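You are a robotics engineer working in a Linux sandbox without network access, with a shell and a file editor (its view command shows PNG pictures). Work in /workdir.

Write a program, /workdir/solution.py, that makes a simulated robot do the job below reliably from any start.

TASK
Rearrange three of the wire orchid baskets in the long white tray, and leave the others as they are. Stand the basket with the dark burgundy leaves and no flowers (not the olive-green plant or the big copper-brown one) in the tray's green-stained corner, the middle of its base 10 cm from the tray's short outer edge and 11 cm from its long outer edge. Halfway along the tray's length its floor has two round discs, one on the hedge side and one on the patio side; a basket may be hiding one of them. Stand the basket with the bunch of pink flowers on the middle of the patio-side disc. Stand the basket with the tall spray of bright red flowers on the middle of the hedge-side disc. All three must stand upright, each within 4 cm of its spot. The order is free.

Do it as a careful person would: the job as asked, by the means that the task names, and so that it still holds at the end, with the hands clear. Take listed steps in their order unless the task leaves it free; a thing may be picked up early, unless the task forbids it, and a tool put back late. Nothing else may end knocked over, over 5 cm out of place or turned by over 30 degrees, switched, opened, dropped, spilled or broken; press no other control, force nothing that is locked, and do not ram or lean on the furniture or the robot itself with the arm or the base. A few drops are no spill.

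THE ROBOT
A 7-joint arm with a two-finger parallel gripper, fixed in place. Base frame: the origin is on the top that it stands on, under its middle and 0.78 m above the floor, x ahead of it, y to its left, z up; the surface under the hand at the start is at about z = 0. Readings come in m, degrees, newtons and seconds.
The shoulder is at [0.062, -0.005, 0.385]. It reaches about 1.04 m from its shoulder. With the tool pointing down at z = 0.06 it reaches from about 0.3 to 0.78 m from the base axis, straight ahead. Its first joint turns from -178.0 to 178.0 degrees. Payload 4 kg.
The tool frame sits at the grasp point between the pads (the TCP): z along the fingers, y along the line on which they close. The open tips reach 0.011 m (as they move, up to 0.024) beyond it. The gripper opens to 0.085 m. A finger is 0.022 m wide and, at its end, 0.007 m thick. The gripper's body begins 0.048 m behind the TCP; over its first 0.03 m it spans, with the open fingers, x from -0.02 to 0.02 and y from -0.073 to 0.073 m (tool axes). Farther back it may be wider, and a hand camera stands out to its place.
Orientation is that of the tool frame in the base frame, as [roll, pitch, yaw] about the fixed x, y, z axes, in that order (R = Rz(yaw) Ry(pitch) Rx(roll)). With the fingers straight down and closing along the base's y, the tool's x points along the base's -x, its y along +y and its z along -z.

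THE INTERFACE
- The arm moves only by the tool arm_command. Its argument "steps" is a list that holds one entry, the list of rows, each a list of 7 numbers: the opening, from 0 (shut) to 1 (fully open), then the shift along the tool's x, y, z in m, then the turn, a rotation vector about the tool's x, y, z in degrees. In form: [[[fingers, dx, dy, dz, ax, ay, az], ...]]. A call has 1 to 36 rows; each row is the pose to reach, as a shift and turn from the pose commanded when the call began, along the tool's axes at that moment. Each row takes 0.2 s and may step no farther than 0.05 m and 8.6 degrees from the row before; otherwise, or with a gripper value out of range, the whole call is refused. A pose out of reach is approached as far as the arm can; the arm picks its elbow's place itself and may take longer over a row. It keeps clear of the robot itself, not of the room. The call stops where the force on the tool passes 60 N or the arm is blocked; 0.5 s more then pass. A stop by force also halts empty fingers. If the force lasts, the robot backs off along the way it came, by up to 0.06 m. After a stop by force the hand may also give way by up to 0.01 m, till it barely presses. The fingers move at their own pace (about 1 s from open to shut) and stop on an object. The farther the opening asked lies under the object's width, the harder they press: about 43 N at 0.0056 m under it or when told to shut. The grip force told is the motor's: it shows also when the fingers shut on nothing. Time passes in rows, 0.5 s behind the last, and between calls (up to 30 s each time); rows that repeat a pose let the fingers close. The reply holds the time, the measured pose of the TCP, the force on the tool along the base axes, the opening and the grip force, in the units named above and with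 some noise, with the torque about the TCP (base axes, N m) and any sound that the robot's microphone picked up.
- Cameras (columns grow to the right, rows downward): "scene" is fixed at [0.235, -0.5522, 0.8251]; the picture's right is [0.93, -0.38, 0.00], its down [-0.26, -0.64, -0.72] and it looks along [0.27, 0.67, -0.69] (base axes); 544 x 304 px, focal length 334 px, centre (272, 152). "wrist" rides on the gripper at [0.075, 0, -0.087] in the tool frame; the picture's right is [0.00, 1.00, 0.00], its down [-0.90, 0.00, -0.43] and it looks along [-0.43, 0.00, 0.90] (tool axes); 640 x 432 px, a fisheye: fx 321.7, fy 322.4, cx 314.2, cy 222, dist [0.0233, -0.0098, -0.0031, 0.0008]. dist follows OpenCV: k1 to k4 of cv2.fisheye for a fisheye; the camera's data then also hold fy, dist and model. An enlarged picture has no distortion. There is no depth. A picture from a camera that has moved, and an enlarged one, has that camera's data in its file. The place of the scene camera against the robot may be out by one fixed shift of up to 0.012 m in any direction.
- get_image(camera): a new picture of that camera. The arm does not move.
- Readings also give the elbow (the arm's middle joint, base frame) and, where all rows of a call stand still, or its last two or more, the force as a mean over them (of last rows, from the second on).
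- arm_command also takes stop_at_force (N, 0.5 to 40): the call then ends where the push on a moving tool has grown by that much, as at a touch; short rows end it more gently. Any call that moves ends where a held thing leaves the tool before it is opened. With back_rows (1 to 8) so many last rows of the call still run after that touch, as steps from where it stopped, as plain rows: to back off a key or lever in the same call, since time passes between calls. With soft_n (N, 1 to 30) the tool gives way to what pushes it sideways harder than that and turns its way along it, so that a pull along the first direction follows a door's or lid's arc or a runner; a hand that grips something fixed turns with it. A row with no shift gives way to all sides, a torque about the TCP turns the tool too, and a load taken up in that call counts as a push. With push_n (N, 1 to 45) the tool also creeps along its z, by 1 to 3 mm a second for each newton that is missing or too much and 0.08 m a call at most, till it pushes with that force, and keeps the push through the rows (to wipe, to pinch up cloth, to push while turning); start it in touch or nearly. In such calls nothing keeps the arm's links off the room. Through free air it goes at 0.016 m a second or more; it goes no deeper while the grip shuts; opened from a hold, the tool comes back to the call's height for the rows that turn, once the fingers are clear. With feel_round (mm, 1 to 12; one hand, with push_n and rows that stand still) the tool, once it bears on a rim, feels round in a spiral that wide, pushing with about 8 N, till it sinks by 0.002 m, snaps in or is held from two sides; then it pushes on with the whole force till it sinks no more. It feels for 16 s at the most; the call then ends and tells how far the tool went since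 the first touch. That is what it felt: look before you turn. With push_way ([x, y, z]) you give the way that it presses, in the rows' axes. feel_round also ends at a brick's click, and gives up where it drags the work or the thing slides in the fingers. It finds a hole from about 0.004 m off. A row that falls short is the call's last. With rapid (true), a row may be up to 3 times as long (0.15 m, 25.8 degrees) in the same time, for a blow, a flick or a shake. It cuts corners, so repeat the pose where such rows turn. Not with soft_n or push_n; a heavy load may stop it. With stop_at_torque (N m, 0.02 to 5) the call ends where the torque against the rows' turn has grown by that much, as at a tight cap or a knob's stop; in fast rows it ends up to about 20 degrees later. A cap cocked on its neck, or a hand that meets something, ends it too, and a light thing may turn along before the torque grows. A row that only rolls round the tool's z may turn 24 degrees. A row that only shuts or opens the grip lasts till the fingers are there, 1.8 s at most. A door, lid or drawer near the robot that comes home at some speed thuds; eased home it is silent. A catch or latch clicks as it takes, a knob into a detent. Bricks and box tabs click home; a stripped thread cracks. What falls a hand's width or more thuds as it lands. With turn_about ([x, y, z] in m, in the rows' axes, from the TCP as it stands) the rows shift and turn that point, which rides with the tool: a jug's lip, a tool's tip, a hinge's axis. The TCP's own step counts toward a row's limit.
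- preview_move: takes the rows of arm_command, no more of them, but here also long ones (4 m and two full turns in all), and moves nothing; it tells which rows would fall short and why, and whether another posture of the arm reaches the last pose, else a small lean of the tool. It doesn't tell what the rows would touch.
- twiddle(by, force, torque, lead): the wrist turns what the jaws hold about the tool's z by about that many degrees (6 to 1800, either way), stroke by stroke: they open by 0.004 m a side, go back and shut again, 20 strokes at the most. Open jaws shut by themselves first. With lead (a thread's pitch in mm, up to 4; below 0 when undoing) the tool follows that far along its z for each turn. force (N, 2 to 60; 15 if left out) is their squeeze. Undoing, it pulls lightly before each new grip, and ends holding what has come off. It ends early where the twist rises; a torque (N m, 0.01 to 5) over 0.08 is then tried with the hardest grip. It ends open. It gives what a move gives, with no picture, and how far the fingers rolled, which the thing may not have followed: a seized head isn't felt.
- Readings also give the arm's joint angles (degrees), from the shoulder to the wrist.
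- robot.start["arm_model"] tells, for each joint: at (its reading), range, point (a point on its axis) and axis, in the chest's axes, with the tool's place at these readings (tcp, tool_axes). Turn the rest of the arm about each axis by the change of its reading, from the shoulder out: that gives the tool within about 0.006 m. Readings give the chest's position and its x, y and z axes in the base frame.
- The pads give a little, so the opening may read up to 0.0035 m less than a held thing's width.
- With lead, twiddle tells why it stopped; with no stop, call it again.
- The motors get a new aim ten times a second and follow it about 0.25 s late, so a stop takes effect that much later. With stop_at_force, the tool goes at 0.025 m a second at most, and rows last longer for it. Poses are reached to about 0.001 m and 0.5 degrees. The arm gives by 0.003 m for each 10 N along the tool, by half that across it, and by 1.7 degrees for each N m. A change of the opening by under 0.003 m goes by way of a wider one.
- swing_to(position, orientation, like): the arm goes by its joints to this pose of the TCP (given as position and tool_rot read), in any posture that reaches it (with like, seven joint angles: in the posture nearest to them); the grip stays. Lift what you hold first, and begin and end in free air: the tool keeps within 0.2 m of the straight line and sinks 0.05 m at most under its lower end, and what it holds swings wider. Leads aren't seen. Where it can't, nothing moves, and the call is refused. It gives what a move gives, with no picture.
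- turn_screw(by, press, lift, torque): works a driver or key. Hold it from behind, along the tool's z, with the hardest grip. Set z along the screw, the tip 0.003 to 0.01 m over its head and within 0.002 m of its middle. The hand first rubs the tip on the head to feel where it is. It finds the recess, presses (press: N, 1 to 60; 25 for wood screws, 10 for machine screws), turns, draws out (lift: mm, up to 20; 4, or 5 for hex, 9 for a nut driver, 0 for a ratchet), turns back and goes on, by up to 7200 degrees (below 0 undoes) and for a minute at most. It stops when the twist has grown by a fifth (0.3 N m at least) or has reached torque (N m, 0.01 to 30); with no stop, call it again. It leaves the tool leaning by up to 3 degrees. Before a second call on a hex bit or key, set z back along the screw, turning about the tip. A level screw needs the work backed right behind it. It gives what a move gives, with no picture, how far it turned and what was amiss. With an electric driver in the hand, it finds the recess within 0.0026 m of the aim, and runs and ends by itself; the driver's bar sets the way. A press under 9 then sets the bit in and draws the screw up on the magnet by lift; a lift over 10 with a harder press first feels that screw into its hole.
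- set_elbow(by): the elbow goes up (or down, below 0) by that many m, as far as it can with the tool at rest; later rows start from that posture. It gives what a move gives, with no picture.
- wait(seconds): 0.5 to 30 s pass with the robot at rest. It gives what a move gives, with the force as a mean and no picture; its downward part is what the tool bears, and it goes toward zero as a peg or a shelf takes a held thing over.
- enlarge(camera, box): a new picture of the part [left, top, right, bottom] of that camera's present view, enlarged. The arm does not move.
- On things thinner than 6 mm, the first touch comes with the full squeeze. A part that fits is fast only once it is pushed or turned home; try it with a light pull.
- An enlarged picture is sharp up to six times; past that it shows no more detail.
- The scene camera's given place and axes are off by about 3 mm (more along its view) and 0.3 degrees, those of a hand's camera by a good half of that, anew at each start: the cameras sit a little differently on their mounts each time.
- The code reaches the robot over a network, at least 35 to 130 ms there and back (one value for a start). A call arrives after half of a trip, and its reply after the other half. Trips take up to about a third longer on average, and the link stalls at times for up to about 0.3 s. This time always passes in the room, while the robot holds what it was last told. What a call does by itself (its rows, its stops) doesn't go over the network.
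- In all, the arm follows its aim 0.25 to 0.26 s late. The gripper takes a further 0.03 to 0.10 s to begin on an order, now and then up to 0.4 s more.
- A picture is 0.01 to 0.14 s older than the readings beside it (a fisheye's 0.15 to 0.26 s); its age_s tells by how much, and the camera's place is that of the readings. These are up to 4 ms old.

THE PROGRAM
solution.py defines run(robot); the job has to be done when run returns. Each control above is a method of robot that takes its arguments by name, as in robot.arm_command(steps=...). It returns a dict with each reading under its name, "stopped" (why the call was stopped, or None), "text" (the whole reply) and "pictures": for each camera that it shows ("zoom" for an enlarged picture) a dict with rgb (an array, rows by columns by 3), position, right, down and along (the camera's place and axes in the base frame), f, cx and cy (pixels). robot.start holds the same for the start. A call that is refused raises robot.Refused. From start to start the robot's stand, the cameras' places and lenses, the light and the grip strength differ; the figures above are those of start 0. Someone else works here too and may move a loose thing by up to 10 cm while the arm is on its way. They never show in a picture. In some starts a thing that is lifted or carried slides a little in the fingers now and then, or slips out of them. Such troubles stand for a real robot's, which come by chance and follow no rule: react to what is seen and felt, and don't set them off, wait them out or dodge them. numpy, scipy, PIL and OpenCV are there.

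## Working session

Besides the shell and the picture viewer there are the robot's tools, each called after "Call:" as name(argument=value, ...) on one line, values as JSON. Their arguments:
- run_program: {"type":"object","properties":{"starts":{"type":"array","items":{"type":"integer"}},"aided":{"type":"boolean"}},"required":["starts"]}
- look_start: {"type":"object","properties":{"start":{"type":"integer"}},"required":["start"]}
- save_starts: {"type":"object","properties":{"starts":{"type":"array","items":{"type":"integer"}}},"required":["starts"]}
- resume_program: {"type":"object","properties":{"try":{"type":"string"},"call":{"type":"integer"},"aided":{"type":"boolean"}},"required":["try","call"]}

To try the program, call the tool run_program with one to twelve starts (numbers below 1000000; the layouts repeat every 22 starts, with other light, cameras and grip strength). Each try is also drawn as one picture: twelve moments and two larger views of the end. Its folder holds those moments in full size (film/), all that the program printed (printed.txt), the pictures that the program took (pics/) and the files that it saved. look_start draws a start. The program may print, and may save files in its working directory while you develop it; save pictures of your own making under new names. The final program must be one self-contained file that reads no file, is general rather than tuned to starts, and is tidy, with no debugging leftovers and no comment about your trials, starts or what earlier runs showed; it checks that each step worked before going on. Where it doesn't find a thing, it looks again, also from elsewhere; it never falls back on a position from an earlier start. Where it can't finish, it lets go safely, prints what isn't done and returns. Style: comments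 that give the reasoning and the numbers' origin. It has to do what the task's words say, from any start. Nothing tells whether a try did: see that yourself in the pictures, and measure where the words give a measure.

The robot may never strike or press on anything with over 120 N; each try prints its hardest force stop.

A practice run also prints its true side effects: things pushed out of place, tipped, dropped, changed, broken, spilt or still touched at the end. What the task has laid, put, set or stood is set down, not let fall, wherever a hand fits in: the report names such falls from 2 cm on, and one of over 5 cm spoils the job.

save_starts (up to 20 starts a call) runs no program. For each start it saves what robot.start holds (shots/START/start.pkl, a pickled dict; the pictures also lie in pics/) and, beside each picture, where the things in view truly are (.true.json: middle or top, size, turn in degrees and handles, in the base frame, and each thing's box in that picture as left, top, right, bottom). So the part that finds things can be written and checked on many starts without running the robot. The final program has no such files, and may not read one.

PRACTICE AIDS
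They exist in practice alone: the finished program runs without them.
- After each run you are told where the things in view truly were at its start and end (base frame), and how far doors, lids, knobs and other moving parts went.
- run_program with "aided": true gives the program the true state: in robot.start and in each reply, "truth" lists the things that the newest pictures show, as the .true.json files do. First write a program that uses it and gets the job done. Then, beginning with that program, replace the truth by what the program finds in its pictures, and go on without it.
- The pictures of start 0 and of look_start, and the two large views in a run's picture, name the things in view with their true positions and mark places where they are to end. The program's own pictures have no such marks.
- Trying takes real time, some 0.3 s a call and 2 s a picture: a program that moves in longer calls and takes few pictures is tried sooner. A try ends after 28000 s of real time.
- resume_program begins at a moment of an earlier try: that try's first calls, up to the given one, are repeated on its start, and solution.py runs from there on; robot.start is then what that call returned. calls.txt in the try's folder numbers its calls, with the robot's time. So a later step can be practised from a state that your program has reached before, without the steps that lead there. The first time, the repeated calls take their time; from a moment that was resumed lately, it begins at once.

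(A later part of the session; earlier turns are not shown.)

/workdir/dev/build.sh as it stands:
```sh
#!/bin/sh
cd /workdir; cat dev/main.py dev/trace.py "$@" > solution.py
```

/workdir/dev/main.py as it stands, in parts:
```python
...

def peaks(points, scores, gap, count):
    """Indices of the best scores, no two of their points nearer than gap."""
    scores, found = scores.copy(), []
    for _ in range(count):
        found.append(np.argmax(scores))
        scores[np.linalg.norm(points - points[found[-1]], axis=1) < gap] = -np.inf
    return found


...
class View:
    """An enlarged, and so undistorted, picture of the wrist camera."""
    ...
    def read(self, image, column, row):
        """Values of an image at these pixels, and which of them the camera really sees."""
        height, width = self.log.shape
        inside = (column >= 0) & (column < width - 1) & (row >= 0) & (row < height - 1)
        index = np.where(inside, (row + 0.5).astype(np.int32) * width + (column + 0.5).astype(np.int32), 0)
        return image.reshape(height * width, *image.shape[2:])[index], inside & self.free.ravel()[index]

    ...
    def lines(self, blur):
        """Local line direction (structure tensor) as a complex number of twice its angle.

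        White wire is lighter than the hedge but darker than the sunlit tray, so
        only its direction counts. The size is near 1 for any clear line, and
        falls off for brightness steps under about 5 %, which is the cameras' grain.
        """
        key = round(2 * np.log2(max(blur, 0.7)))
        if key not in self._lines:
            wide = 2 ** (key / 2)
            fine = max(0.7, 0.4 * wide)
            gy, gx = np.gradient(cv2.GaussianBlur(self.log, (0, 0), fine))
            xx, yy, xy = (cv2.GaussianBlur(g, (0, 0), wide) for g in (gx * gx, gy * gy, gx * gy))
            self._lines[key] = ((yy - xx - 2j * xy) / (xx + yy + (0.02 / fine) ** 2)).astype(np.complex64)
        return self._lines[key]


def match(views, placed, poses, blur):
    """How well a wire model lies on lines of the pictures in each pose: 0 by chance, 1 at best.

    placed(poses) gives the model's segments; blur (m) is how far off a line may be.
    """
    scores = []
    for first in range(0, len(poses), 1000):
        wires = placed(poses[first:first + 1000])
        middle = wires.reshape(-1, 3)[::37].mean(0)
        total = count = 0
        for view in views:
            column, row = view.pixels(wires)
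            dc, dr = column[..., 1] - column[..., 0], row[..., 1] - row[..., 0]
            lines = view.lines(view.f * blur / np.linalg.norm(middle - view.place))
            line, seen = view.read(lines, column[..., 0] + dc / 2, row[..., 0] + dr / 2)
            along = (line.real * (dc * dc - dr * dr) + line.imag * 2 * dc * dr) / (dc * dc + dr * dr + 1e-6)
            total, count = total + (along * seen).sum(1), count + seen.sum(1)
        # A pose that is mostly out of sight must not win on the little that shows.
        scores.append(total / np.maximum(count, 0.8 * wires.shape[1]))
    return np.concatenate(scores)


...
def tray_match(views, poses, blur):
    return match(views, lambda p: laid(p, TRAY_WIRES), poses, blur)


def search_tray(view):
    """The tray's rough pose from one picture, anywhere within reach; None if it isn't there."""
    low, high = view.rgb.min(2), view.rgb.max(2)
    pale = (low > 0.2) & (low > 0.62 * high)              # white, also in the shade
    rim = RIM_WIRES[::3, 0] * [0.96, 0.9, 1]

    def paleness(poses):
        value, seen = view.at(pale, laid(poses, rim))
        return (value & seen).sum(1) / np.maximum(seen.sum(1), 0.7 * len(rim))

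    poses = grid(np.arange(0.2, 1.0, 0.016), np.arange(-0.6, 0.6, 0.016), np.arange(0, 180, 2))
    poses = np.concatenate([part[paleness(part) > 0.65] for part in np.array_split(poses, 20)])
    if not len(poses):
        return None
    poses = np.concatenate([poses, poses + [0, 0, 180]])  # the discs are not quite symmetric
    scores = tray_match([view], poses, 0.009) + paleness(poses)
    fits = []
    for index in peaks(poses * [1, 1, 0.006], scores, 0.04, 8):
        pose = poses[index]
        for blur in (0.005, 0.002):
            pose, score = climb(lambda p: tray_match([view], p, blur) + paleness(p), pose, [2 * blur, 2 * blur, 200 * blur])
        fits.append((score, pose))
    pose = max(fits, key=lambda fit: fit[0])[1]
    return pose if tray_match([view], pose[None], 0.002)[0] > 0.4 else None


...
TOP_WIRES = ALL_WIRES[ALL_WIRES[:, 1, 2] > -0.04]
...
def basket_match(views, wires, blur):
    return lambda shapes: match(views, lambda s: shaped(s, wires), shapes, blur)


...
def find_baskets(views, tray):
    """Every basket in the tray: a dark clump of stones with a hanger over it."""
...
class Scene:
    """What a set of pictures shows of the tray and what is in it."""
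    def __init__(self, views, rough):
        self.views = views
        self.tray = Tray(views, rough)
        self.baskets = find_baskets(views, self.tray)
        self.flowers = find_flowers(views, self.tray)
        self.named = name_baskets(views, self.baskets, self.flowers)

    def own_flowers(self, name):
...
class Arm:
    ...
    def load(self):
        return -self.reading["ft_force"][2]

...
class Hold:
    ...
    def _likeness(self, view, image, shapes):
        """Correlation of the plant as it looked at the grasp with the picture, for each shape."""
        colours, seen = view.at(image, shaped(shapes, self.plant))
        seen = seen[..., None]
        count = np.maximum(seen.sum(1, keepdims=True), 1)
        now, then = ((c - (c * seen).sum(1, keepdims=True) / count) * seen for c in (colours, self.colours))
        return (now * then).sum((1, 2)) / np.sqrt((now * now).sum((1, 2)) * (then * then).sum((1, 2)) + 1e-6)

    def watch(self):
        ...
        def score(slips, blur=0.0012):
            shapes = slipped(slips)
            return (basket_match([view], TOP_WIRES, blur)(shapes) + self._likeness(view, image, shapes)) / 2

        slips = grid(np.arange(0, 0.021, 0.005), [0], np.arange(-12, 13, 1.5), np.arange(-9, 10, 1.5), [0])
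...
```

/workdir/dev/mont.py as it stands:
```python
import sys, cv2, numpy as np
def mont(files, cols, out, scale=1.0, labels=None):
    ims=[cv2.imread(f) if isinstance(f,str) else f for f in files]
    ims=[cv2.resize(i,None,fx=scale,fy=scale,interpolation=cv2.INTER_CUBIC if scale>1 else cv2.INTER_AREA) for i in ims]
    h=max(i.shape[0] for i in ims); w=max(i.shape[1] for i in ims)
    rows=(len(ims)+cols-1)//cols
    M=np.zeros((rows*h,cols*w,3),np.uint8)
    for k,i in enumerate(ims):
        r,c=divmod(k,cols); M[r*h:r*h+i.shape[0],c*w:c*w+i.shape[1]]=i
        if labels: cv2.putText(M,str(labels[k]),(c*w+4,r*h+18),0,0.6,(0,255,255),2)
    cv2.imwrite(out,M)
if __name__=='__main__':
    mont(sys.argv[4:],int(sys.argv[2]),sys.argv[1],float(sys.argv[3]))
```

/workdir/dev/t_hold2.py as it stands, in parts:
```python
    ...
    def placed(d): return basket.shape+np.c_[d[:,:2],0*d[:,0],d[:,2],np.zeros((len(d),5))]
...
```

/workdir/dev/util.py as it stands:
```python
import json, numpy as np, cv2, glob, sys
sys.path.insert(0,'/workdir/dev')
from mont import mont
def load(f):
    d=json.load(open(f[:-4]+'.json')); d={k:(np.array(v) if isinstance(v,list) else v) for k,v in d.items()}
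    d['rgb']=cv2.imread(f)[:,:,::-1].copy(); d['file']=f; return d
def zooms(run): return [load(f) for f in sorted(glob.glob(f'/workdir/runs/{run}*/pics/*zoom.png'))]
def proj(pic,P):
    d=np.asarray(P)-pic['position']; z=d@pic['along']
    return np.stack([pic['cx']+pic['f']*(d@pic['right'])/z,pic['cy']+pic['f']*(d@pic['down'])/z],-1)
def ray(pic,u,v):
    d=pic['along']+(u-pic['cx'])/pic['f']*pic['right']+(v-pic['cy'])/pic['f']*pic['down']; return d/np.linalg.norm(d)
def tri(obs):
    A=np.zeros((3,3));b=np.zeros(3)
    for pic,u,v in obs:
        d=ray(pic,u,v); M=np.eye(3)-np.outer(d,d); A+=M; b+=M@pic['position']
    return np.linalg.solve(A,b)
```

View /workdir/runs/022_start55555/film.png

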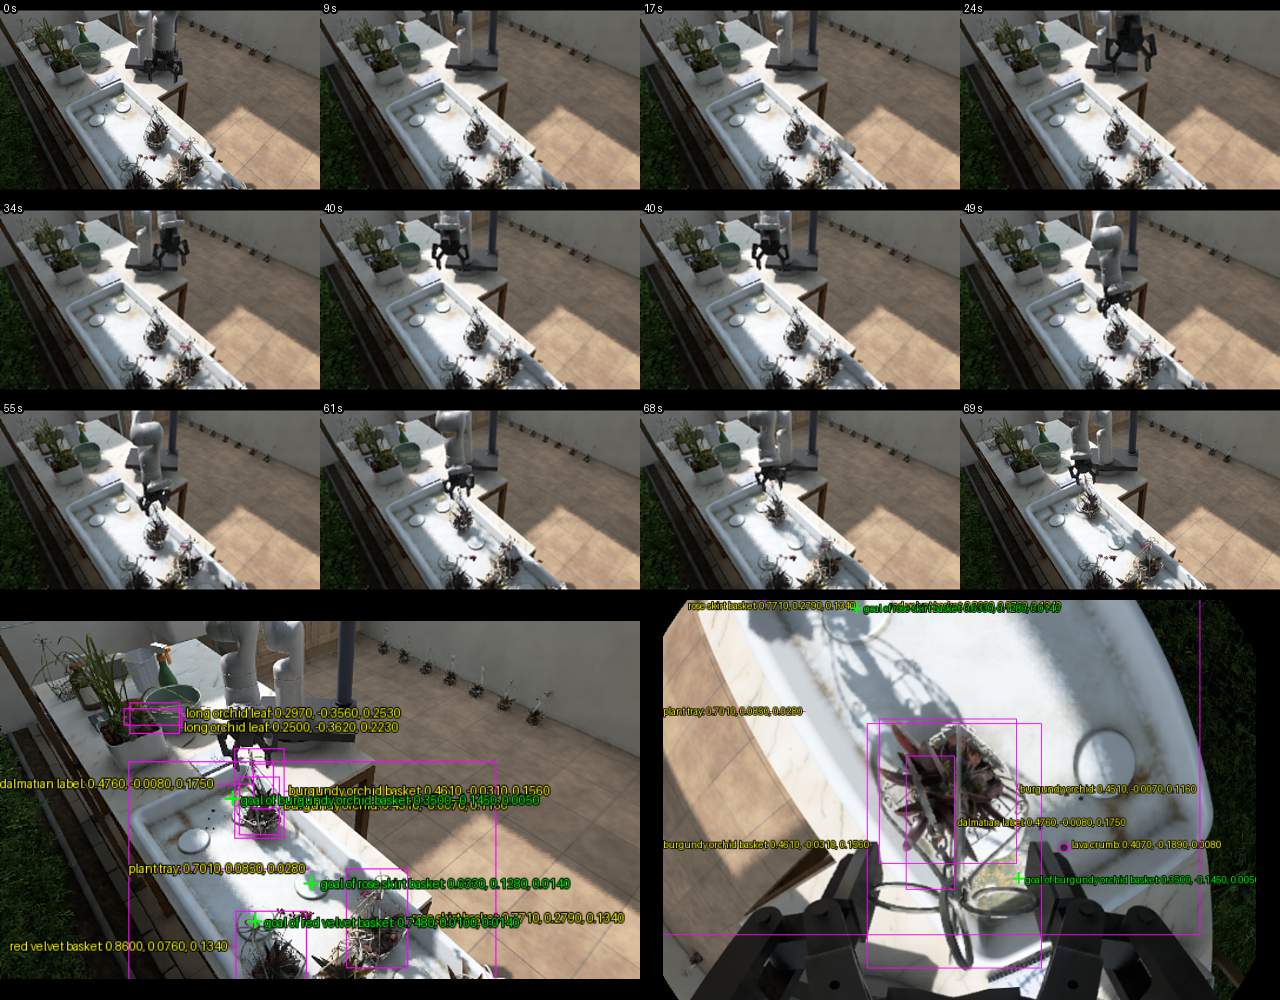

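```bash
cd /workdir && cat > dev/t_extra.py <<'E'
import sys
sys.path.insert(0,'/workdir/dev')
from util import *
from main import *
np.set_printoptions(suppress=True,linewidth=200,precision=3)
for run in sys.argv[1:]:
    calls=[l.split()[3] for l in open(f'/workdir/runs/{run}/calls.txt')]
    files=sorted(glob.glob(f'/workdir/runs/{run}/pics/*zoom.png'))
    k=0; starts=[]
    for i,c in enumerate(calls):
        if c=='swing_to': starts.append(k)
        if c=='enlarge': k+=1
    print('==',run,'pictures per round',np.diff(starts+[k]))
    rough=None
    for s in starts:
        views=[View(load(f),0.085) for f in files[s:s+6]]
        if rough is None: rough=search_tray(views[0])
        sc=Scene(views,rough)
        print('  ',' '.join('%s(%.3f,%.3f)'%(n,*sc.named[n].foot[:2]) if n in sc.named else n+'(none)' for n in ('burgundy','pink','red','olive','copper')),flush=True)
E
python3 dev/t_extra.py 020_start202 020_start505 > dev/o1.txt 2>&1 &
python3 dev/t_extra.py 022_start77123 020_start606 > dev/o2.txt 2>&1; wait; cat dev/o1.txt dev/o2.txt
```

```text
== 020_start202 pictures per round [19 16 15 22 15]
   burgundy(0.599,0.091) pink(0.739,0.245) red(0.830,0.041) olive(0.851,0.180) copper(0.888,0.407)
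   burgundy(0.310,-0.181) pink(0.738,0.242) red(0.827,0.040) olive(0.849,0.178) copper(0.887,0.405)
   burgundy(0.310,-0.182) pink(0.598,0.091) red(0.830,0.040) olive(0.851,0.178) copper(0.888,0.405)
   burgundy(0.312,-0.180) pink(0.599,0.090) red(0.713,-0.035) olive(0.850,0.178) copper(0.888,0.405)
   burgundy(0.315,-0.184) pink(0.599,0.092) red(0.712,-0.034) olive(0.850,0.178) copper(0.888,0.407)
== 020_start505 pictures per round [19 12 16 15 15]
   burgundy(0.635,0.130) pink(0.770,0.279) red(0.865,0.079) olive(0.883,0.217) copper(0.923,0.445)
   burgundy(0.345,-0.140) pink(0.770,0.280) red(0.862,0.078) olive(0.882,0.216) copper(0.918,0.442)
   burgundy(0.345,-0.140) pink(0.768,0.278) red(0.860,0.077) olive(0.881,0.215) copper(0.920,0.442)
   burgundy(0.346,-0.140) pink(0.628,0.127) red(0.860,0.078) olive(0.880,0.215) copper(0.919,0.441)
   burgundy(0.344,-0.140) pink(0.627,0.126) red(0.750,0.010) olive(0.881,0.217) copper(0.920,0.443)
== 022_start77123 pictures per round [19 16 12 15 15]
   burgundy(0.600,0.092) pink(0.739,0.246) red(0.829,0.041) olive(0.848,0.179) copper(0.888,0.409)
   burgundy(0.310,-0.181) pink(0.739,0.246) red(0.831,0.042) olive(0.848,0.179) copper(0.888,0.408)
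   burgundy(0.307,-0.182) pink(0.598,0.092) red(0.832,0.042) olive(0.850,0.181) copper(0.891,0.410)
   burgundy(0.311,-0.178) pink(0.593,0.089) red(0.831,0.041) olive(0.850,0.181) copper(0.890,0.409)
   burgundy(0.308,-0.181) pink(0.598,0.092) red(0.715,-0.029) olive(0.850,0.179) copper(0.889,0.408)
== 020_start606 pictures per round [19 16 11 15 15]
   burgundy(0.671,0.165) pink(0.810,0.318) red(0.903,0.112) olive(0.923,0.253) copper(0.960,0.482)
   burgundy(0.376,-0.108) pink(0.809,0.317) red(0.904,0.113) olive(0.922,0.252) copper(0.961,0.482)
   burgundy(0.377,-0.109) pink(0.669,0.163) red(0.902,0.113) olive(0.923,0.252) copper(0.965,0.483)
   burgundy(0.377,-0.108) pink(0.667,0.161) red(0.896,0.109) olive(0.920,0.251) copper(0.961,0.481)
   burgundy(0.382,-0.104) pink(0.667,0.161) red(0.781,0.046) olive(0.919,0.251) copper(0.963,0.480)
```

```bash
cd /workdir && cp dev/main.py dev/main_v2.py && python3 - <<'E'
p='dev/main.py'; s=open(p).read()
def rep(a,b):
    global s
    assert s.count(a)==1,(s.count(a),a); s=s.replace(a,b)

rep('''def peaks(points, scores, gap, count):''','''def in_parts(score, tries, size):
    """Scores for many tries, so many at a time: that keeps the arrays in between small."""
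    return np.concatenate([score(tries[first:first + size]) for first in range(0, len(tries), size)])


def peaks(points, scores, gap, count):''')

rep('''    scores = []
    for first in range(0, len(poses), 1000):
        wires = placed(poses[first:first + 1000])
''','''    def score(part):
        wires = placed(part)
''')
rep('''        scores.append(total / np.maximum(count, 0.8 * wires.shape[1]))
    return np.concatenate(scores)
''','''        return total / np.maximum(count, 0.8 * wires.shape[1])

    return in_parts(score, poses, 1000)
''')
rep('''    poses = np.concatenate([part[paleness(part) > 0.65] for part in np.array_split(poses, 20)])
''','''    poses = poses[in_parts(paleness, poses, 5000) > 0.65]
''')
rep('''    scores = tray_match([view], poses, 0.009) + paleness(poses)
''','''    scores = tray_match([view], poses, 0.009) + in_parts(paleness, poses, 5000)
''')
rep('''        return self._lines[key]

''','''        return self._lines[key]

    def drop_lines(self):
        """Once the wire models are fitted, free the line images: they are most of a view's memory."""
        self._lines.clear()

''')
rep('''        self.baskets = find_baskets(views, self.tray)
''','''        self.baskets = find_baskets(views, self.tray)
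        for view in views:
            view.drop_lines()
''')
rep('''            return (basket_match([view], TOP_WIRES, blur)(shapes) + self._likeness(view, image, shapes)) / 2
''','''            likeness = in_parts(lambda part: self._likeness(view, image, part), shapes, 100)
            return (basket_match([view], TOP_WIRES, blur)(shapes) + likeness) / 2
''')
open(p,'w').write(s)
E
diff dev/main_v2.py dev/main.py; python3 dev/t_mem.py
```

```text
108a109,113
> def in_parts(score, tries, size):
>     """Scores for many tries, so many at a time: that keeps the arrays in between small."""
>     return np.concatenate([score(tries[first:first + size]) for first in range(0, len(tries), size)])
> 
> 
191a197,200
>     def drop_lines(self):
>         """Once the wire models are fitted, free the line images: they are most of a view's memory."""
>         self._lines.clear()
> 
198,200c207,208
<     scores = []
<     for first in range(0, len(poses), 1000):
<         wires = placed(poses[first:first + 1000])
---
>     def score(part):
>         wires = placed(part)
211,212c219,221
<         scores.append(total / np.maximum(count, 0.8 * wires.shape[1]))
<     return np.concatenate(scores)
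---
>         return total / np.maximum(count, 0.8 * wires.shape[1])
> 
>     return in_parts(score, poses, 1000)
259c268
<     poses = np.concatenate([part[paleness(part) > 0.65] for part in np.array_split(poses, 20)])
---
>     poses = poses[in_parts(paleness, poses, 5000) > 0.65]
263c272
<     scores = tray_match([view], poses, 0.009) + paleness(poses)
---
>     scores = tray_match([view], poses, 0.009) + in_parts(paleness, poses, 5000)
499a509,510
>         for view in views:
>             view.drop_lines()
785c796,797
<             return (basket_match([view], TOP_WIRES, blur)(shapes) + self._likeness(view, image, shapes)) / 2
---
>             likeness = in_parts(lambda part: self._likeness(view, image, part), shapes, 100)
>             return (basket_match([view], TOP_WIRES, blur)(shapes) + likeness) / 2
import         now    0 MB  peak    0 MB  rss   91  maxrss   91  0.0 s
views          now   40 MB  peak   72 MB  rss  149  maxrss  169  1.1 s
(640, 640)
search_tray    now   52 MB  peak   72 MB  rss  174  maxrss  174  4.8 s
[ 0.7028  0.0856 44.9486]
scene          now   40 MB  peak  123 MB  rss  146  maxrss  227  7.4 s
{'red': array([0.863 , 0.0797, 0.0065]), 'copper': array([0.9249, 0.445 , 0.0052]), 'burgundy': array([0.6357, 0.1288, 0.0137]), 'olive': array([0.8843, 0.2161, 0.0075]), 'pink': array([0.7723, 0.2796, 0.0052])}
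fit            now   88 MB  peak  103 MB  rss  203  maxrss  227  1.0 s
[ 0.632   0.1286  0.2373 78.5094  0.      0.     -0.002  -0.0029  0.0308]
flowers        now   88 MB  peak  120 MB  rss  205  maxrss  229  0.4 s
plan           now   88 MB  peak   89 MB  rss  205  maxrss  229  0.2 s
watch 36       now   89 MB  peak  127 MB  rss  206  maxrss  232  1.0 s
    [0.634  0.1252 0.0278] 0.835 0.0000
watch 40       now   89 MB  peak  127 MB  rss  206  maxrss  232  1.0 s
    [0.5872 0.0872 0.026 ] 0.804 0.0027
watch 44       now   89 MB  peak  127 MB  rss  206  maxrss  232  1.1 s
    [0.5492 0.0455 0.0255] 0.774 0.0036
watch 47       now   89 MB  peak  127 MB  rss  206  maxrss  232  1.0 s
    [0.5056 0.0048 0.0252] 0.783 0.0049
watch 51       now   89 MB  peak  127 MB  rss  206  maxrss  232  1.1 s
    [ 0.4615 -0.0341  0.0255] 0.760 0.0044
```

Call:
run_program(starts=[55555,3001,14002,25003,36004,47005,158006,269007,370008,481009,592010,703011])

```text
start 55555: the program ran to its end; ended at 327 s after 231 calls; force stops 0; side effects: none; picture: runs/023_start55555/film.png
truly, at the start (base frame, m): burgundy orchid basket middle [0.633, 0.128, 0.143], turned -102.0 degrees; green tray corner top [0.35, -0.145, 0.005], turned -135.0 degrees; red velvet basket middle [0.86, 0.076, 0.134], turned -127.0 degrees; middle back tray disc top [0.748, 0.01, 0.014], turned -135.0 degrees; rose skirt basket middle [0.771, 0.279, 0.134], turned -132.0 degrees; middle front tray disc top [0.633, 0.128, 0.014], turned -135.0 degrees; dalmatian label middle [0.638, 0.157, 0.163], turned to -0.1 degrees (shut -35.0, open 50.0); rose skirt label middle [0.765, 0.255, 0.15], turned to -0.0 degrees (shut -35.0, open 50.0); burgundy orchid middle [0.614, 0.146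, 0.103], turned -102.0 degrees; golden fan label middle [0.868, 0.216, 0.15], turned to -0.0 degrees (shut -35.0, open 50.0); plant tray middle [0.701, 0.085, 0.028], turned -135.0 degrees; red velvet label middle [0.865, 0.042, 0.15], turned to -0.1 degrees (shut -35.0, open 50.0); rose skirt orchid middle [0.761, 0.302, 0.076], turned -132.0 degrees; lava stone middle [0.844, 0.206, 0.049], turned 1.0 degrees; lava stone middle [0.855, 0.23, 0.05], turned -127.0 degrees; lava stone middle [0.865, 0.188, 0.049], turned 155.0 degrees
truly, at the end (base frame, m): burgundy orchid basket middle [0.345, -0.151, 0.134], turned -143.0 degrees; green tray corner top [0.35, -0.145, 0.005], turned -135.0 degrees; red velvet basket middle [0.746, 0.01, 0.143], turned -126.0 degrees; middle back tray disc top [0.748, 0.01, 0.014], turned -135.0 degrees; rose skirt basket middle [0.631, 0.129, 0.143], turned -132.0 degrees; middle front tray disc top [0.633, 0.128, 0.014], turned -135.0 degrees; red velvet label middle [0.753, -0.023, 0.159], turned to -0.8 degrees (shut -35.0, open 50.0); rose skirt label middle [0.625, 0.106, 0.159], turned to -0.8 degrees (shut -35.0, open 50.0); red velvet orchid middle [0.747, 0.022, 0.158], turned -126.0 degrees; rose skirt orchid middle [0.621, 0.152, 0.085], turned -132.0 degrees; plant tray middle [0.701, 0.085, 0.028], turned -135.0 degrees; long orchid leaf middle [0.297, -0.356, 0.253], turned to -0.0 degrees (shut -60.0, open 70.0); burgundy orchid middle [0.342, -0.126, 0.094], turned -142.0 degrees
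truly, parts that move: dalmatian label turns from -35 (shut) to 50 (open) degrees: -0.1 at the start, -3 to -0.1 on the way, -2.6 at the end; rose skirt label turns from -35 (shut) to 50 (open) degrees: -0 at the start, -0.8 to -0 on the way, -0.8 at the end; golden fan label turns from -35 (shut) to 50 (open) degrees: -0 at the start, -0 to -0 on the way, -0 at the end; red velvet label turns from -35 (shut) to 50 (open) degrees: -0.1 at the start, -0.8 to -0.1 on the way, -0.8 at the end; long orchid leaf turns from -60 (shut) to 70 (open) degrees: -0 at the start, -0 to -0 on the way, -0 at the end; long orchid leaf turns from -60 (shut) to 70 (open) degrees: -0 at the start, -0 to -0 on the way, -0 at the end; long orchid leaf turns from -60 (shut) to 70 (open) degrees: -0 at the start, -0 to -0 on the way, -0 at the end; long orchid leaf turns from -60 (shut) to 70 (open) degrees: 0 at the start, 0 to 0 on the way, 0 at the end
Looking again: the basket slipped out of the pinch.
Looking again: no basket that is still to be moved is both in sight and free to go.
All three stand upright; from their spots: burgundy 12 mm, pink 4 mm, red 4 mm

start 3001: the program ran to its end; ended at 263 s after 186 calls; force stops 0; side effects: none; picture: runs/023_start3001/film.png
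truly, at the start (base frame, m): burgundy orchid basket middle [0.668, 0.163, 0.143], turned -102.0 degrees; green tray corner top [0.385, -0.11, 0.005], turned -135.0 degrees; red velvet basket middle [0.896, 0.111, 0.134], turned -127.0 degrees; middle back tray disc top [0.783, 0.045, 0.014], turned -135.0 degrees; rose skirt basket middle [0.806, 0.314, 0.134], turned -132.0 degrees; middle front tray disc top [0.668, 0.163, 0.014], turned -135.0 degrees; dalmatian label middle [0.673, 0.193, 0.163], turned to -0.1 degrees (shut -35.0, open 50.0); burgundy orchid middle [0.65, 0.182, 0.103], turned -102.0 degrees; plant tray middle [0.736, 0.121, 0.028], turned -135.0 degrees; lava crumb middle [0.443, -0.153, 0.008], turned 75.0 degrees; rose skirt label middle [0.8, 0.291, 0.15], turned to -0.0 degrees (shut -35.0, open 50.0); red velvet label middle [0.901, 0.078, 0.15], turned to -0.1 degrees (shut -35.0, open 50.0); golden fan label middle [0.903, 0.252, 0.15], turned to -0.0 degrees (shut -35.0, open 50.0); red velvet orchid middle [0.896, 0.123, 0.149], turned -127.0 degrees; long orchid leaf middle [0.332, -0.321, 0.253], turned to -0.0 degrees (shut -60.0, open 70.0); rose skirt orchid middle [0.796, 0.337, 0.076], turned -132.0 degrees
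truly, at the end (base frame, m): burgundy orchid basket middle [0.383, -0.105, 0.134], turned -136.0 degrees; red velvet basket middle [0.782, 0.043, 0.143], turned -126.0 degrees; middle back tray disc top [0.783, 0.045, 0.014], turned -135.0 degrees; rose skirt basket middle [0.671, 0.163, 0.143], turned -132.0 degrees; middle front tray disc top [0.668, 0.163, 0.014], turned -135.0 degrees; red velvet label middle [0.788, 0.01, 0.159], turned to -0.7 degrees (shut -35.0, open 50.0); rose skirt label middle [0.665, 0.14, 0.159], turned to -0.7 degrees (shut -35.0, open 50.0); dalmatian label middle [0.401, -0.085, 0.154], turned to -2.2 degrees (shut -35.0, open 50.0); red velvet orchid middle [0.783, 0.054, 0.158], turned -126.0 degrees; rose skirt orchid middle [0.661, 0.186, 0.085], turned -132.0 degrees; plant tray middle [0.736, 0.121, 0.028], turned -135.0 degrees; golden fan label middle [0.903, 0.252, 0.15], turned to -0.0 degrees (shut -35.0, open 50.0); burgundy orchid middle [0.378, -0.079, 0.095], turned -136.0 degrees
truly, parts that move: dalmatian label turns from -35 (shut) to 50 (open) degrees: -0.1 at the start, -2.2 to -0.1 on the way, -2.2 at the end; rose skirt label turns from -35 (shut) to 50 (open) degrees: -0 at the start, -0.7 to -0 on the way, -0.7 at the end; red velvet label turns from -35 (shut) to 50 (open) degrees: -0.1 at the start, -0.7 to -0.1 on the way, -0.7 at the end; golden fan label turns from -35 (shut) to 50 (open) degrees: -0 at the start, -0 to -0 on the way, -0 at the end; long orchid leaf turns from -60 (shut) to 70 (open) degrees: -0 at the start, -0 to -0 on the way, -0 at the end; long orchid leaf turns from -60 (shut) to 70 (open) degrees: -0 at the start, -0 to -0 on the way, -0 at the end; long orchid leaf turns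 from -60 (shut) to 70 (open) degrees: -0 at the start, -0 to -0 on the way, -0 at the end; long orchid leaf turns from -60 (shut) to 70 (open) degrees: -0 at the start, -0 to -0 on the way, -0 at the end
All three stand upright; from their spots: burgundy 3 mm, pink 2 mm, red 3 mm

start 14002: the program ran to its end; ended at 420 s after 293 calls; force stops 0; side effects: none; picture: runs/023_start14002/film.png
truly, at the start (base frame, m): burgundy orchid basket middle [0.597, 0.093, 0.143], turned -102.0 degrees; green tray corner top [0.315, -0.18, 0.005], turned -135.0 degrees; red velvet basket middle [0.825, 0.041, 0.134], turned -127.0 degrees; middle back tray disc top [0.713, -0.025, 0.014], turned -135.0 degrees; rose skirt basket middle [0.735, 0.243, 0.134], turned -132.0 degrees; middle front tray disc top [0.597, 0.093, 0.014], turned -135.0 degrees; long orchid leaf middle [0.262, -0.391, 0.253], turned to -0.0 degrees (shut -60.0, open 70.0); long orchid leaf middle [0.246, -0.394, 0.219], turned to -0.0 degrees (shut -60.0, open 70.0); long orchid leaf middle [0.215, -0.397, 0.223], turned to 0.0 degrees (shut -60.0, open 70.0); long orchid leaf middle [0.227, -0.413, 0.187], turned to 0.0 degrees (shut -60.0, open 70.0); long orchid leaf middle [0.183, -0.379, 0.269], turned to -0.0 degrees (shut -60.0, open 70.0); long orchid leaf middle [0.197, -0.409, 0.22], turned to 0.0 degrees (shut -60.0, open 70.0); long orchid leaf middle [0.264, -0.492, 0.291], turned to 0.0 degrees (shut -60.0, open 70.0); long orchid leaf middle [0.237, -0.488, 0.205], turned to 0.1 degrees (shut -60.0, open 70.0); long orchid leaf middle [0.255, -0.512, 0.199], turned to 0.1 degrees (shut -60.0, open 70.0); lava crumb middle [0.372, -0.224, 0.008], turned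 75.0 degrees
truly, at the end (base frame, m): burgundy orchid basket middle [0.313, -0.178, 0.134], turned -136.0 degrees; green tray corner top [0.315, -0.18, 0.005], turned -135.0 degrees; red velvet basket middle [0.71, -0.027, 0.143], turned -126.0 degrees; middle back tray disc top [0.713, -0.025, 0.014], turned -135.0 degrees; rose skirt basket middle [0.598, 0.093, 0.143], turned -130.0 degrees; middle front tray disc top [0.597, 0.093, 0.014], turned -135.0 degrees; red velvet label middle [0.716, -0.06, 0.159], turned to -0.7 degrees (shut -35.0, open 50.0); rose skirt label middle [0.594, 0.074, 0.158], turned to -3.5 degrees (shut -35.0, open 50.0); dalmatian label middle [0.331, -0.16, 0.152], turned to -3.9 degrees (shut -35.0, open 50.0); red velvet orchid middle [0.71, -0.015, 0.158], turned -126.0 degrees; rose skirt orchid middle [0.588, 0.116, 0.085], turned -130.0 degrees; plant tray middle [0.666, 0.05, 0.028], turned -135.0 degrees; long orchid leaf middle [0.262, -0.391, 0.253], turned to -0.0 degrees (shut -60.0, open 70.0); burgundy orchid middle [0.307, -0.153, 0.094], turned -134.0 degrees
truly, parts that move: long orchid leaf turns from -60 (shut) to 70 (open) degrees: -0 at the start, -0 to -0 on the way, -0 at the end; long orchid leaf turns from -60 (shut) to 70 (open) degrees: -0 at the start, -0 to -0 on the way, -0 at the end; long orchid leaf turns from -60 (shut) to 70 (open) degrees: 0 at the start, 0 to 0 on the way, 0 at the end; long orchid leaf turns from -60 (shut) to 70 (open) degrees: 0 at the start, 0 to 0 on the way, 0 at the end; long orchid leaf turns from -60 (shut) to 70 (open) degrees: -0 at the start, -0 to -0 on the way, -0 at the end; long orchid leaf turns from -60 (shut) to 70 (open) degrees: 0 at the start, 0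 to 0 on the way, 0 at the end; long orchid leaf turns from -60 (shut) to 70 (open) degrees: 0 at the start, 0 to 0 on the way, 0 at the end; long orchid leaf turns from -60 (shut) to 70 (open) degrees: 0.1 at the start, 0.1 to 0.1 on the way, 0.1 at the end
Looking again: the basket does not hang freely.
Looking again: no basket that is still to be moved is both in sight and free to go.
All three stand upright; from their spots: burgundy 3 mm, pink 4 mm, red 3 mm

start 25003: the program ran to its end; ended at 350 s after 251 calls; force stops 0; side effects: none; picture: runs/023_start25003/film.png
truly, at the start (base frame, m): burgundy orchid basket middle [0.633, 0.128, 0.143], turned -102.0 degrees; green tray corner top [0.35, -0.145, 0.005], turned -135.0 degrees; red velvet basket middle [0.86, 0.076, 0.134], turned -127.0 degrees; middle back tray disc top [0.748, 0.01, 0.014], turned -135.0 degrees; rose skirt basket middle [0.771, 0.279, 0.134], turned -132.0 degrees; middle front tray disc top [0.633, 0.128, 0.014], turned -135.0 degrees; long orchid leaf middle [0.297, -0.356, 0.253], turned to -0.0 degrees (shut -60.0, open 70.0); long orchid leaf middle [0.281, -0.358, 0.219], turned to -0.0 degrees (shut -60.0, open 70.0); long orchid leaf middle [0.218, -0.344, 0.269], turned to -0.0 degrees (shut -60.0, open 70.0); long orchid leaf middle [0.25, -0.362, 0.223], turned to 0.0 degrees (shut -60.0, open 70.0); long orchid leaf middle [0.3, -0.457, 0.291], turned to 0.0 degrees (shut -60.0, open 70.0); long orchid leaf middle [0.233, -0.374, 0.22], turned to 0.0 degrees (shut -60.0, open 70.0); long orchid leaf middle [0.263, -0.378, 0.187], turned to 0.0 degrees (shut -60.0, open 70.0); long orchid leaf middle [0.233, -0.426, 0.303], turned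 to -0.0 degrees (shut -60.0, open 70.0); long orchid leaf middle [0.261, -0.468, 0.276], turned to 0.1 degrees (shut -60.0, open 70.0); long orchid leaf middle [0.272, -0.453, 0.205], turned to 0.1 degrees (shut -60.0, open 70.0)
truly, at the end (base frame, m): burgundy orchid basket middle [0.343, -0.144, 0.134], turned -149.0 degrees; green tray corner top [0.35, -0.145, 0.005], turned -135.0 degrees; red velvet basket middle [0.745, 0.008, 0.143], turned -126.0 degrees; middle back tray disc top [0.748, 0.01, 0.014], turned -135.0 degrees; rose skirt basket middle [0.629, 0.127, 0.143], turned -132.0 degrees; middle front tray disc top [0.633, 0.128, 0.014], turned -135.0 degrees; red velvet label middle [0.751, -0.025, 0.159], turned to -0.7 degrees (shut -35.0, open 50.0); rose skirt label middle [0.623, 0.104, 0.159], turned to -0.7 degrees (shut -35.0, open 50.0); dalmatian label middle [0.365, -0.13, 0.153], turned to -2.7 degrees (shut -35.0, open 50.0); red velvet orchid middle [0.746, 0.02, 0.158], turned -126.0 degrees; rose skirt orchid middle [0.619, 0.15, 0.085], turned -132.0 degrees; plant tray middle [0.701, 0.085, 0.028], turned -135.0 degrees; long orchid leaf middle [0.297, -0.356, 0.253], turned to -0.0 degrees (shut -60.0, open 70.0); burgundy orchid middle [0.343, -0.12, 0.094], turned -149.0 degrees
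truly, parts that move: long orchid leaf turns from -60 (shut) to 70 (open) degrees: -0 at the start, -0 to -0 on the way, -0 at the end; long orchid leaf turns from -60 (shut) to 70 (open) degrees: -0 at the start, -0 to -0 on the way, -0 at the end; long orchid leaf turns from -60 (shut) to 70 (open) degrees: -0 at the start, -0 to -0 on the way, -0 at the end; long orchid leaf turns from -60 (shut) to 70 (open) degrees: 0 at the start, 0 to 0 on the way, 0 at the end; long orchid leaf turns from -60 (shut) to 70 (open) degrees: 0 at the start, 0 to 0 on the way, 0 at the end; long orchid leaf turns from -60 (shut) to 70 (open) degrees: 0 at the start, 0 to 0 on the way, 0 at the end; long orchid leaf turns from -60 (shut) to 70 (open) degrees: 0 at the start, 0 to 0 on the way, 0 at the end; long orchid leaf turns from -60 (shut) to 70 (open) degrees: -0 at the start, -0 to -0 on the way, -0 at the end
Looking again: the basket slipped out of the pinch.
Looking again: no basket that is still to be moved is both in sight and free to go.
All three stand upright; from their spots: burgundy 6 mm, pink 2 mm, red 1 mm

start 36004: the program ran to its end; ended at 335 s after 224 calls; force stops 0; side effects: none; picture: runs/023_start36004/film.png
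truly, at the start (base frame, m): burgundy orchid basket middle [0.668, 0.163, 0.143], turned -102.0 degrees; green tray corner top [0.385, -0.11, 0.005], turned -135.0 degrees; red velvet basket middle [0.896, 0.111, 0.134], turned -127.0 degrees; middle back tray disc top [0.783, 0.045, 0.014], turned -135.0 degrees; rose skirt basket middle [0.806, 0.314, 0.134], turned -132.0 degrees; middle front tray disc top [0.668, 0.163, 0.014], turned -135.0 degrees; dalmatian label middle [0.673, 0.193, 0.163], turned to -0.1 degrees (shut -35.0, open 50.0); burgundy orchid middle [0.65, 0.182, 0.103], turned -102.0 degrees; plant tray middle [0.736, 0.121, 0.028], turned -135.0 degrees; lava crumb middle [0.443, -0.153, 0.008], turned 75.0 degrees; rose skirt label middle [0.8, 0.29, 0.15], turned to -0.0 degrees (shut -35.0, open 50.0)
truly, at the end (base frame, m): burgundy orchid basket middle [0.38, -0.106, 0.134], turned -136.0 degrees; green tray corner top [0.385, -0.11, 0.005], turned -135.0 degrees; red velvet basket middle [0.782, 0.045, 0.143], turned -125.0 degrees; middle back tray disc top [0.783, 0.045, 0.014], turned -135.0 degrees; rose skirt basket middle [0.668, 0.161, 0.143], turned -131.0 degrees; red velvet label middle [0.789, 0.014, 0.158], turned to -2.4 degrees (shut -35.0, open 50.0); rose skirt label middle [0.663, 0.14, 0.158], turned to -2.6 degrees (shut -35.0, open 50.0); dalmatian label middle [0.399, -0.086, 0.153], turned to -2.0 degrees (shut -35.0, open 50.0); red velvet orchid middle [0.782, 0.057, 0.158], turned -125.0 degrees; rose skirt orchid middle [0.657, 0.184, 0.085], turned -131.0 degrees; plant tray middle [0.736, 0.121, 0.028], turned -135.0 degrees; golden fan label middle [0.903, 0.251, 0.15], turned to -0.0 degrees (shut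 -35.0, open 50.0); burgundy orchid middle [0.375, -0.081, 0.094], turned -136.0 degrees
truly, parts that move: dalmatian label turns from -35 (shut) to 50 (open) degrees: -0.1 at the start, -2 to -0.1 on the way, -2 at the end; rose skirt label turns from -35 (shut) to 50 (open) degrees: -0 at the start, -2.6 to -0 on the way, -2.6 at the end; long orchid leaf turns from -60 (shut) to 70 (open) degrees: -0 at the start, -0 to -0 on the way, -0 at the end; long orchid leaf turns from -60 (shut) to 70 (open) degrees: -0 at the start, -0 to -0 on the way, -0 at the end; long orchid leaf turns from -60 (shut) to 70 (open) degrees: -0 at the start, -0 to -0 on the way, -0 at the end; long orchid leaf turns from -60 (shut) to 70 (open) degrees: -0 at the start, -0 to -0 on the way, -0 at the end; long orchid leaf turns from -60 (shut) to 70 (open) degrees: 0 at the start, 0 to 0 on the way, 0 at the end; long orchid leaf turns from -60 (shut) to 70 (open) degrees: 0 at the start, 0 to 0 on the way, 0 at the end
All three stand upright; from their spots: burgundy 2 mm, pink 2 mm, red 1 mm

start 47005: the program ran to its end; ended at 277 s after 186 calls; force stops 0; side effects: none; picture: runs/023_start47005/film.png
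truly, at the start (base frame, m): burgundy orchid basket middle [0.598, 0.093, 0.143], turned -102.0 degrees; green tray corner top [0.315, -0.18, 0.005], turned -135.0 degrees; red velvet basket middle [0.825, 0.04, 0.134], turned -127.0 degrees; middle back tray disc top [0.713, -0.025, 0.014], turned -135.0 degrees; rose skirt basket middle [0.735, 0.243, 0.134], turned -132.0 degrees; middle front tray disc top [0.598, 0.093, 0.014], turned -135.0 degrees; rose skirt label middle [0.729, 0.22, 0.15], turned to -0.0 degrees (shut -35.0, open 50.0); burgundy orchid middle [0.579, 0.111, 0.103], turned -102.0 degrees
truly, at the end (base frame, m): burgundy orchid basket middle [0.313, -0.177, 0.134], turned -135.0 degrees; green tray corner top [0.315, -0.18, 0.005], turned -135.0 degrees; red velvet basket middle [0.714, -0.029, 0.143], turned -126.0 degrees; rose skirt basket middle [0.602, 0.09, 0.143], turned -132.0 degrees; red velvet label middle [0.721, -0.062, 0.159], turned to -1.3 degrees (shut -35.0, open 50.0); rose skirt label middle [0.596, 0.069, 0.158], turned to -1.4 degrees (shut -35.0, open 50.0); dalmatian label middle [0.332, -0.157, 0.153], turned to -1.7 degrees (shut -35.0, open 50.0); red velvet orchid middle [0.715, -0.018, 0.158], turned -126.0 degrees; rose skirt orchid middle [0.592, 0.114, 0.085], turned -132.0 degrees; plant tray middle [0.666, 0.05, 0.028], turned -135.0 degrees; burgundy orchid middle [0.308, -0.152, 0.094], turned -135.0 degrees; golden fan label middle [0.832, 0.181, 0.15], turned to -0.0 degrees (shut -35.0, open 50.0)
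truly, parts that move: rose skirt label turns from -35 (shut) to 50 (open) degrees: -0 at the start, -1.4 to -0 on the way, -1.4 at the end; dalmatian label turns from -35 (shut) to 50 (open) degrees: -0.1 at the start, -1.7 to -0.1 on the way, -1.7 at the end; long orchid leaf turns from -60 (shut) to 70 (open) degrees: -0 at the start, -0 to -0 on the way, -0 at the end; long orchid leaf turns from -60 (shut) to 70 (open) degrees: -0 at the start, -0 to -0 on the way, -0 at the end; long orchid leaf turns from -60 (shut) to 70 (open) degrees: -0 at the start, -0 to -0 on the way, -0 at the end; long orchid leaf turns from -60 (shut) to 70 (open) degrees: -0 at the start, -0 to -0 on the way, -0 at the end; long orchid leaf turns from -60 (shut) to 70 (open) degrees: 0 at the start, 0 to 0 on the way, 0 at the end; long orchid leaf turns from -60 (shut) to 70 (open) degrees: 0 at the start, 0 to 0 on the way, 0 at the end
All three stand upright; from their spots: burgundy 2 mm, pink 3 mm, red 3 mm

start 158006: the program ran to its end; ended at 271 s after 186 calls; force stops 0; side effects: none; picture: runs/023_start158006/film.png
truly, at the start (base frame, m): burgundy orchid basket middle [0.633, 0.128, 0.143], turned -102.0 degrees; green tray corner top [0.35, -0.145, 0.005], turned -135.0 degrees; red velvet basket middle [0.86, 0.076, 0.134], turned -127.0 degrees; middle back tray disc top [0.748, 0.01, 0.014], turned -135.0 degrees; rose skirt basket middle [0.771, 0.279, 0.134], turned -132.0 degrees; middle front tray disc top [0.633, 0.128, 0.014], turned -135.0 degrees; dalmatian label middle [0.638, 0.158, 0.163], turned to -0.1 degrees (shut -35.0, open 50.0); rose skirt label middle [0.765, 0.255, 0.15], turned to -0.0 degrees (shut -35.0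, open 50.0); burgundy orchid middle [0.614, 0.146, 0.103], turned -102.0 degrees
truly, at the end (base frame, m): burgundy orchid basket middle [0.347, -0.14, 0.134], turned -136.0 degrees; green tray corner top [0.35, -0.145, 0.005], turned -135.0 degrees; red velvet basket middle [0.746, 0.008, 0.143], turned -128.0 degrees; middle back tray disc top [0.748, 0.01, 0.014], turned -135.0 degrees; rose skirt basket middle [0.632, 0.127, 0.143], turned -132.0 degrees; middle front tray disc top [0.633, 0.128, 0.014], turned -135.0 degrees; red velvet label middle [0.753, -0.023, 0.158], turned to -2.5 degrees (shut -35.0, open 50.0); rose skirt label middle [0.626, 0.105, 0.159], turned to -0.9 degrees (shut -35.0, open 50.0); dalmatian label middle [0.366, -0.12, 0.153], turned to -1.8 degrees (shut -35.0, open 50.0); red velvet orchid middle [0.747, 0.02, 0.158], turned -127.0 degrees; rose skirt orchid middle [0.621, 0.15, 0.085], turned -132.0 degrees; plant tray middle [0.701, 0.085, 0.028], turned -135.0 degrees; burgundy orchid middle [0.341, -0.115, 0.094], turned -136.0 degrees; long orchid leaf middle [0.297, -0.356, 0.253], turned to -0.0 degrees (shut -60.0, open 70.0); golden fan label middle [0.868, 0.216, 0.15], turned to -0.0 degrees (shut -35.0, open 50.0)
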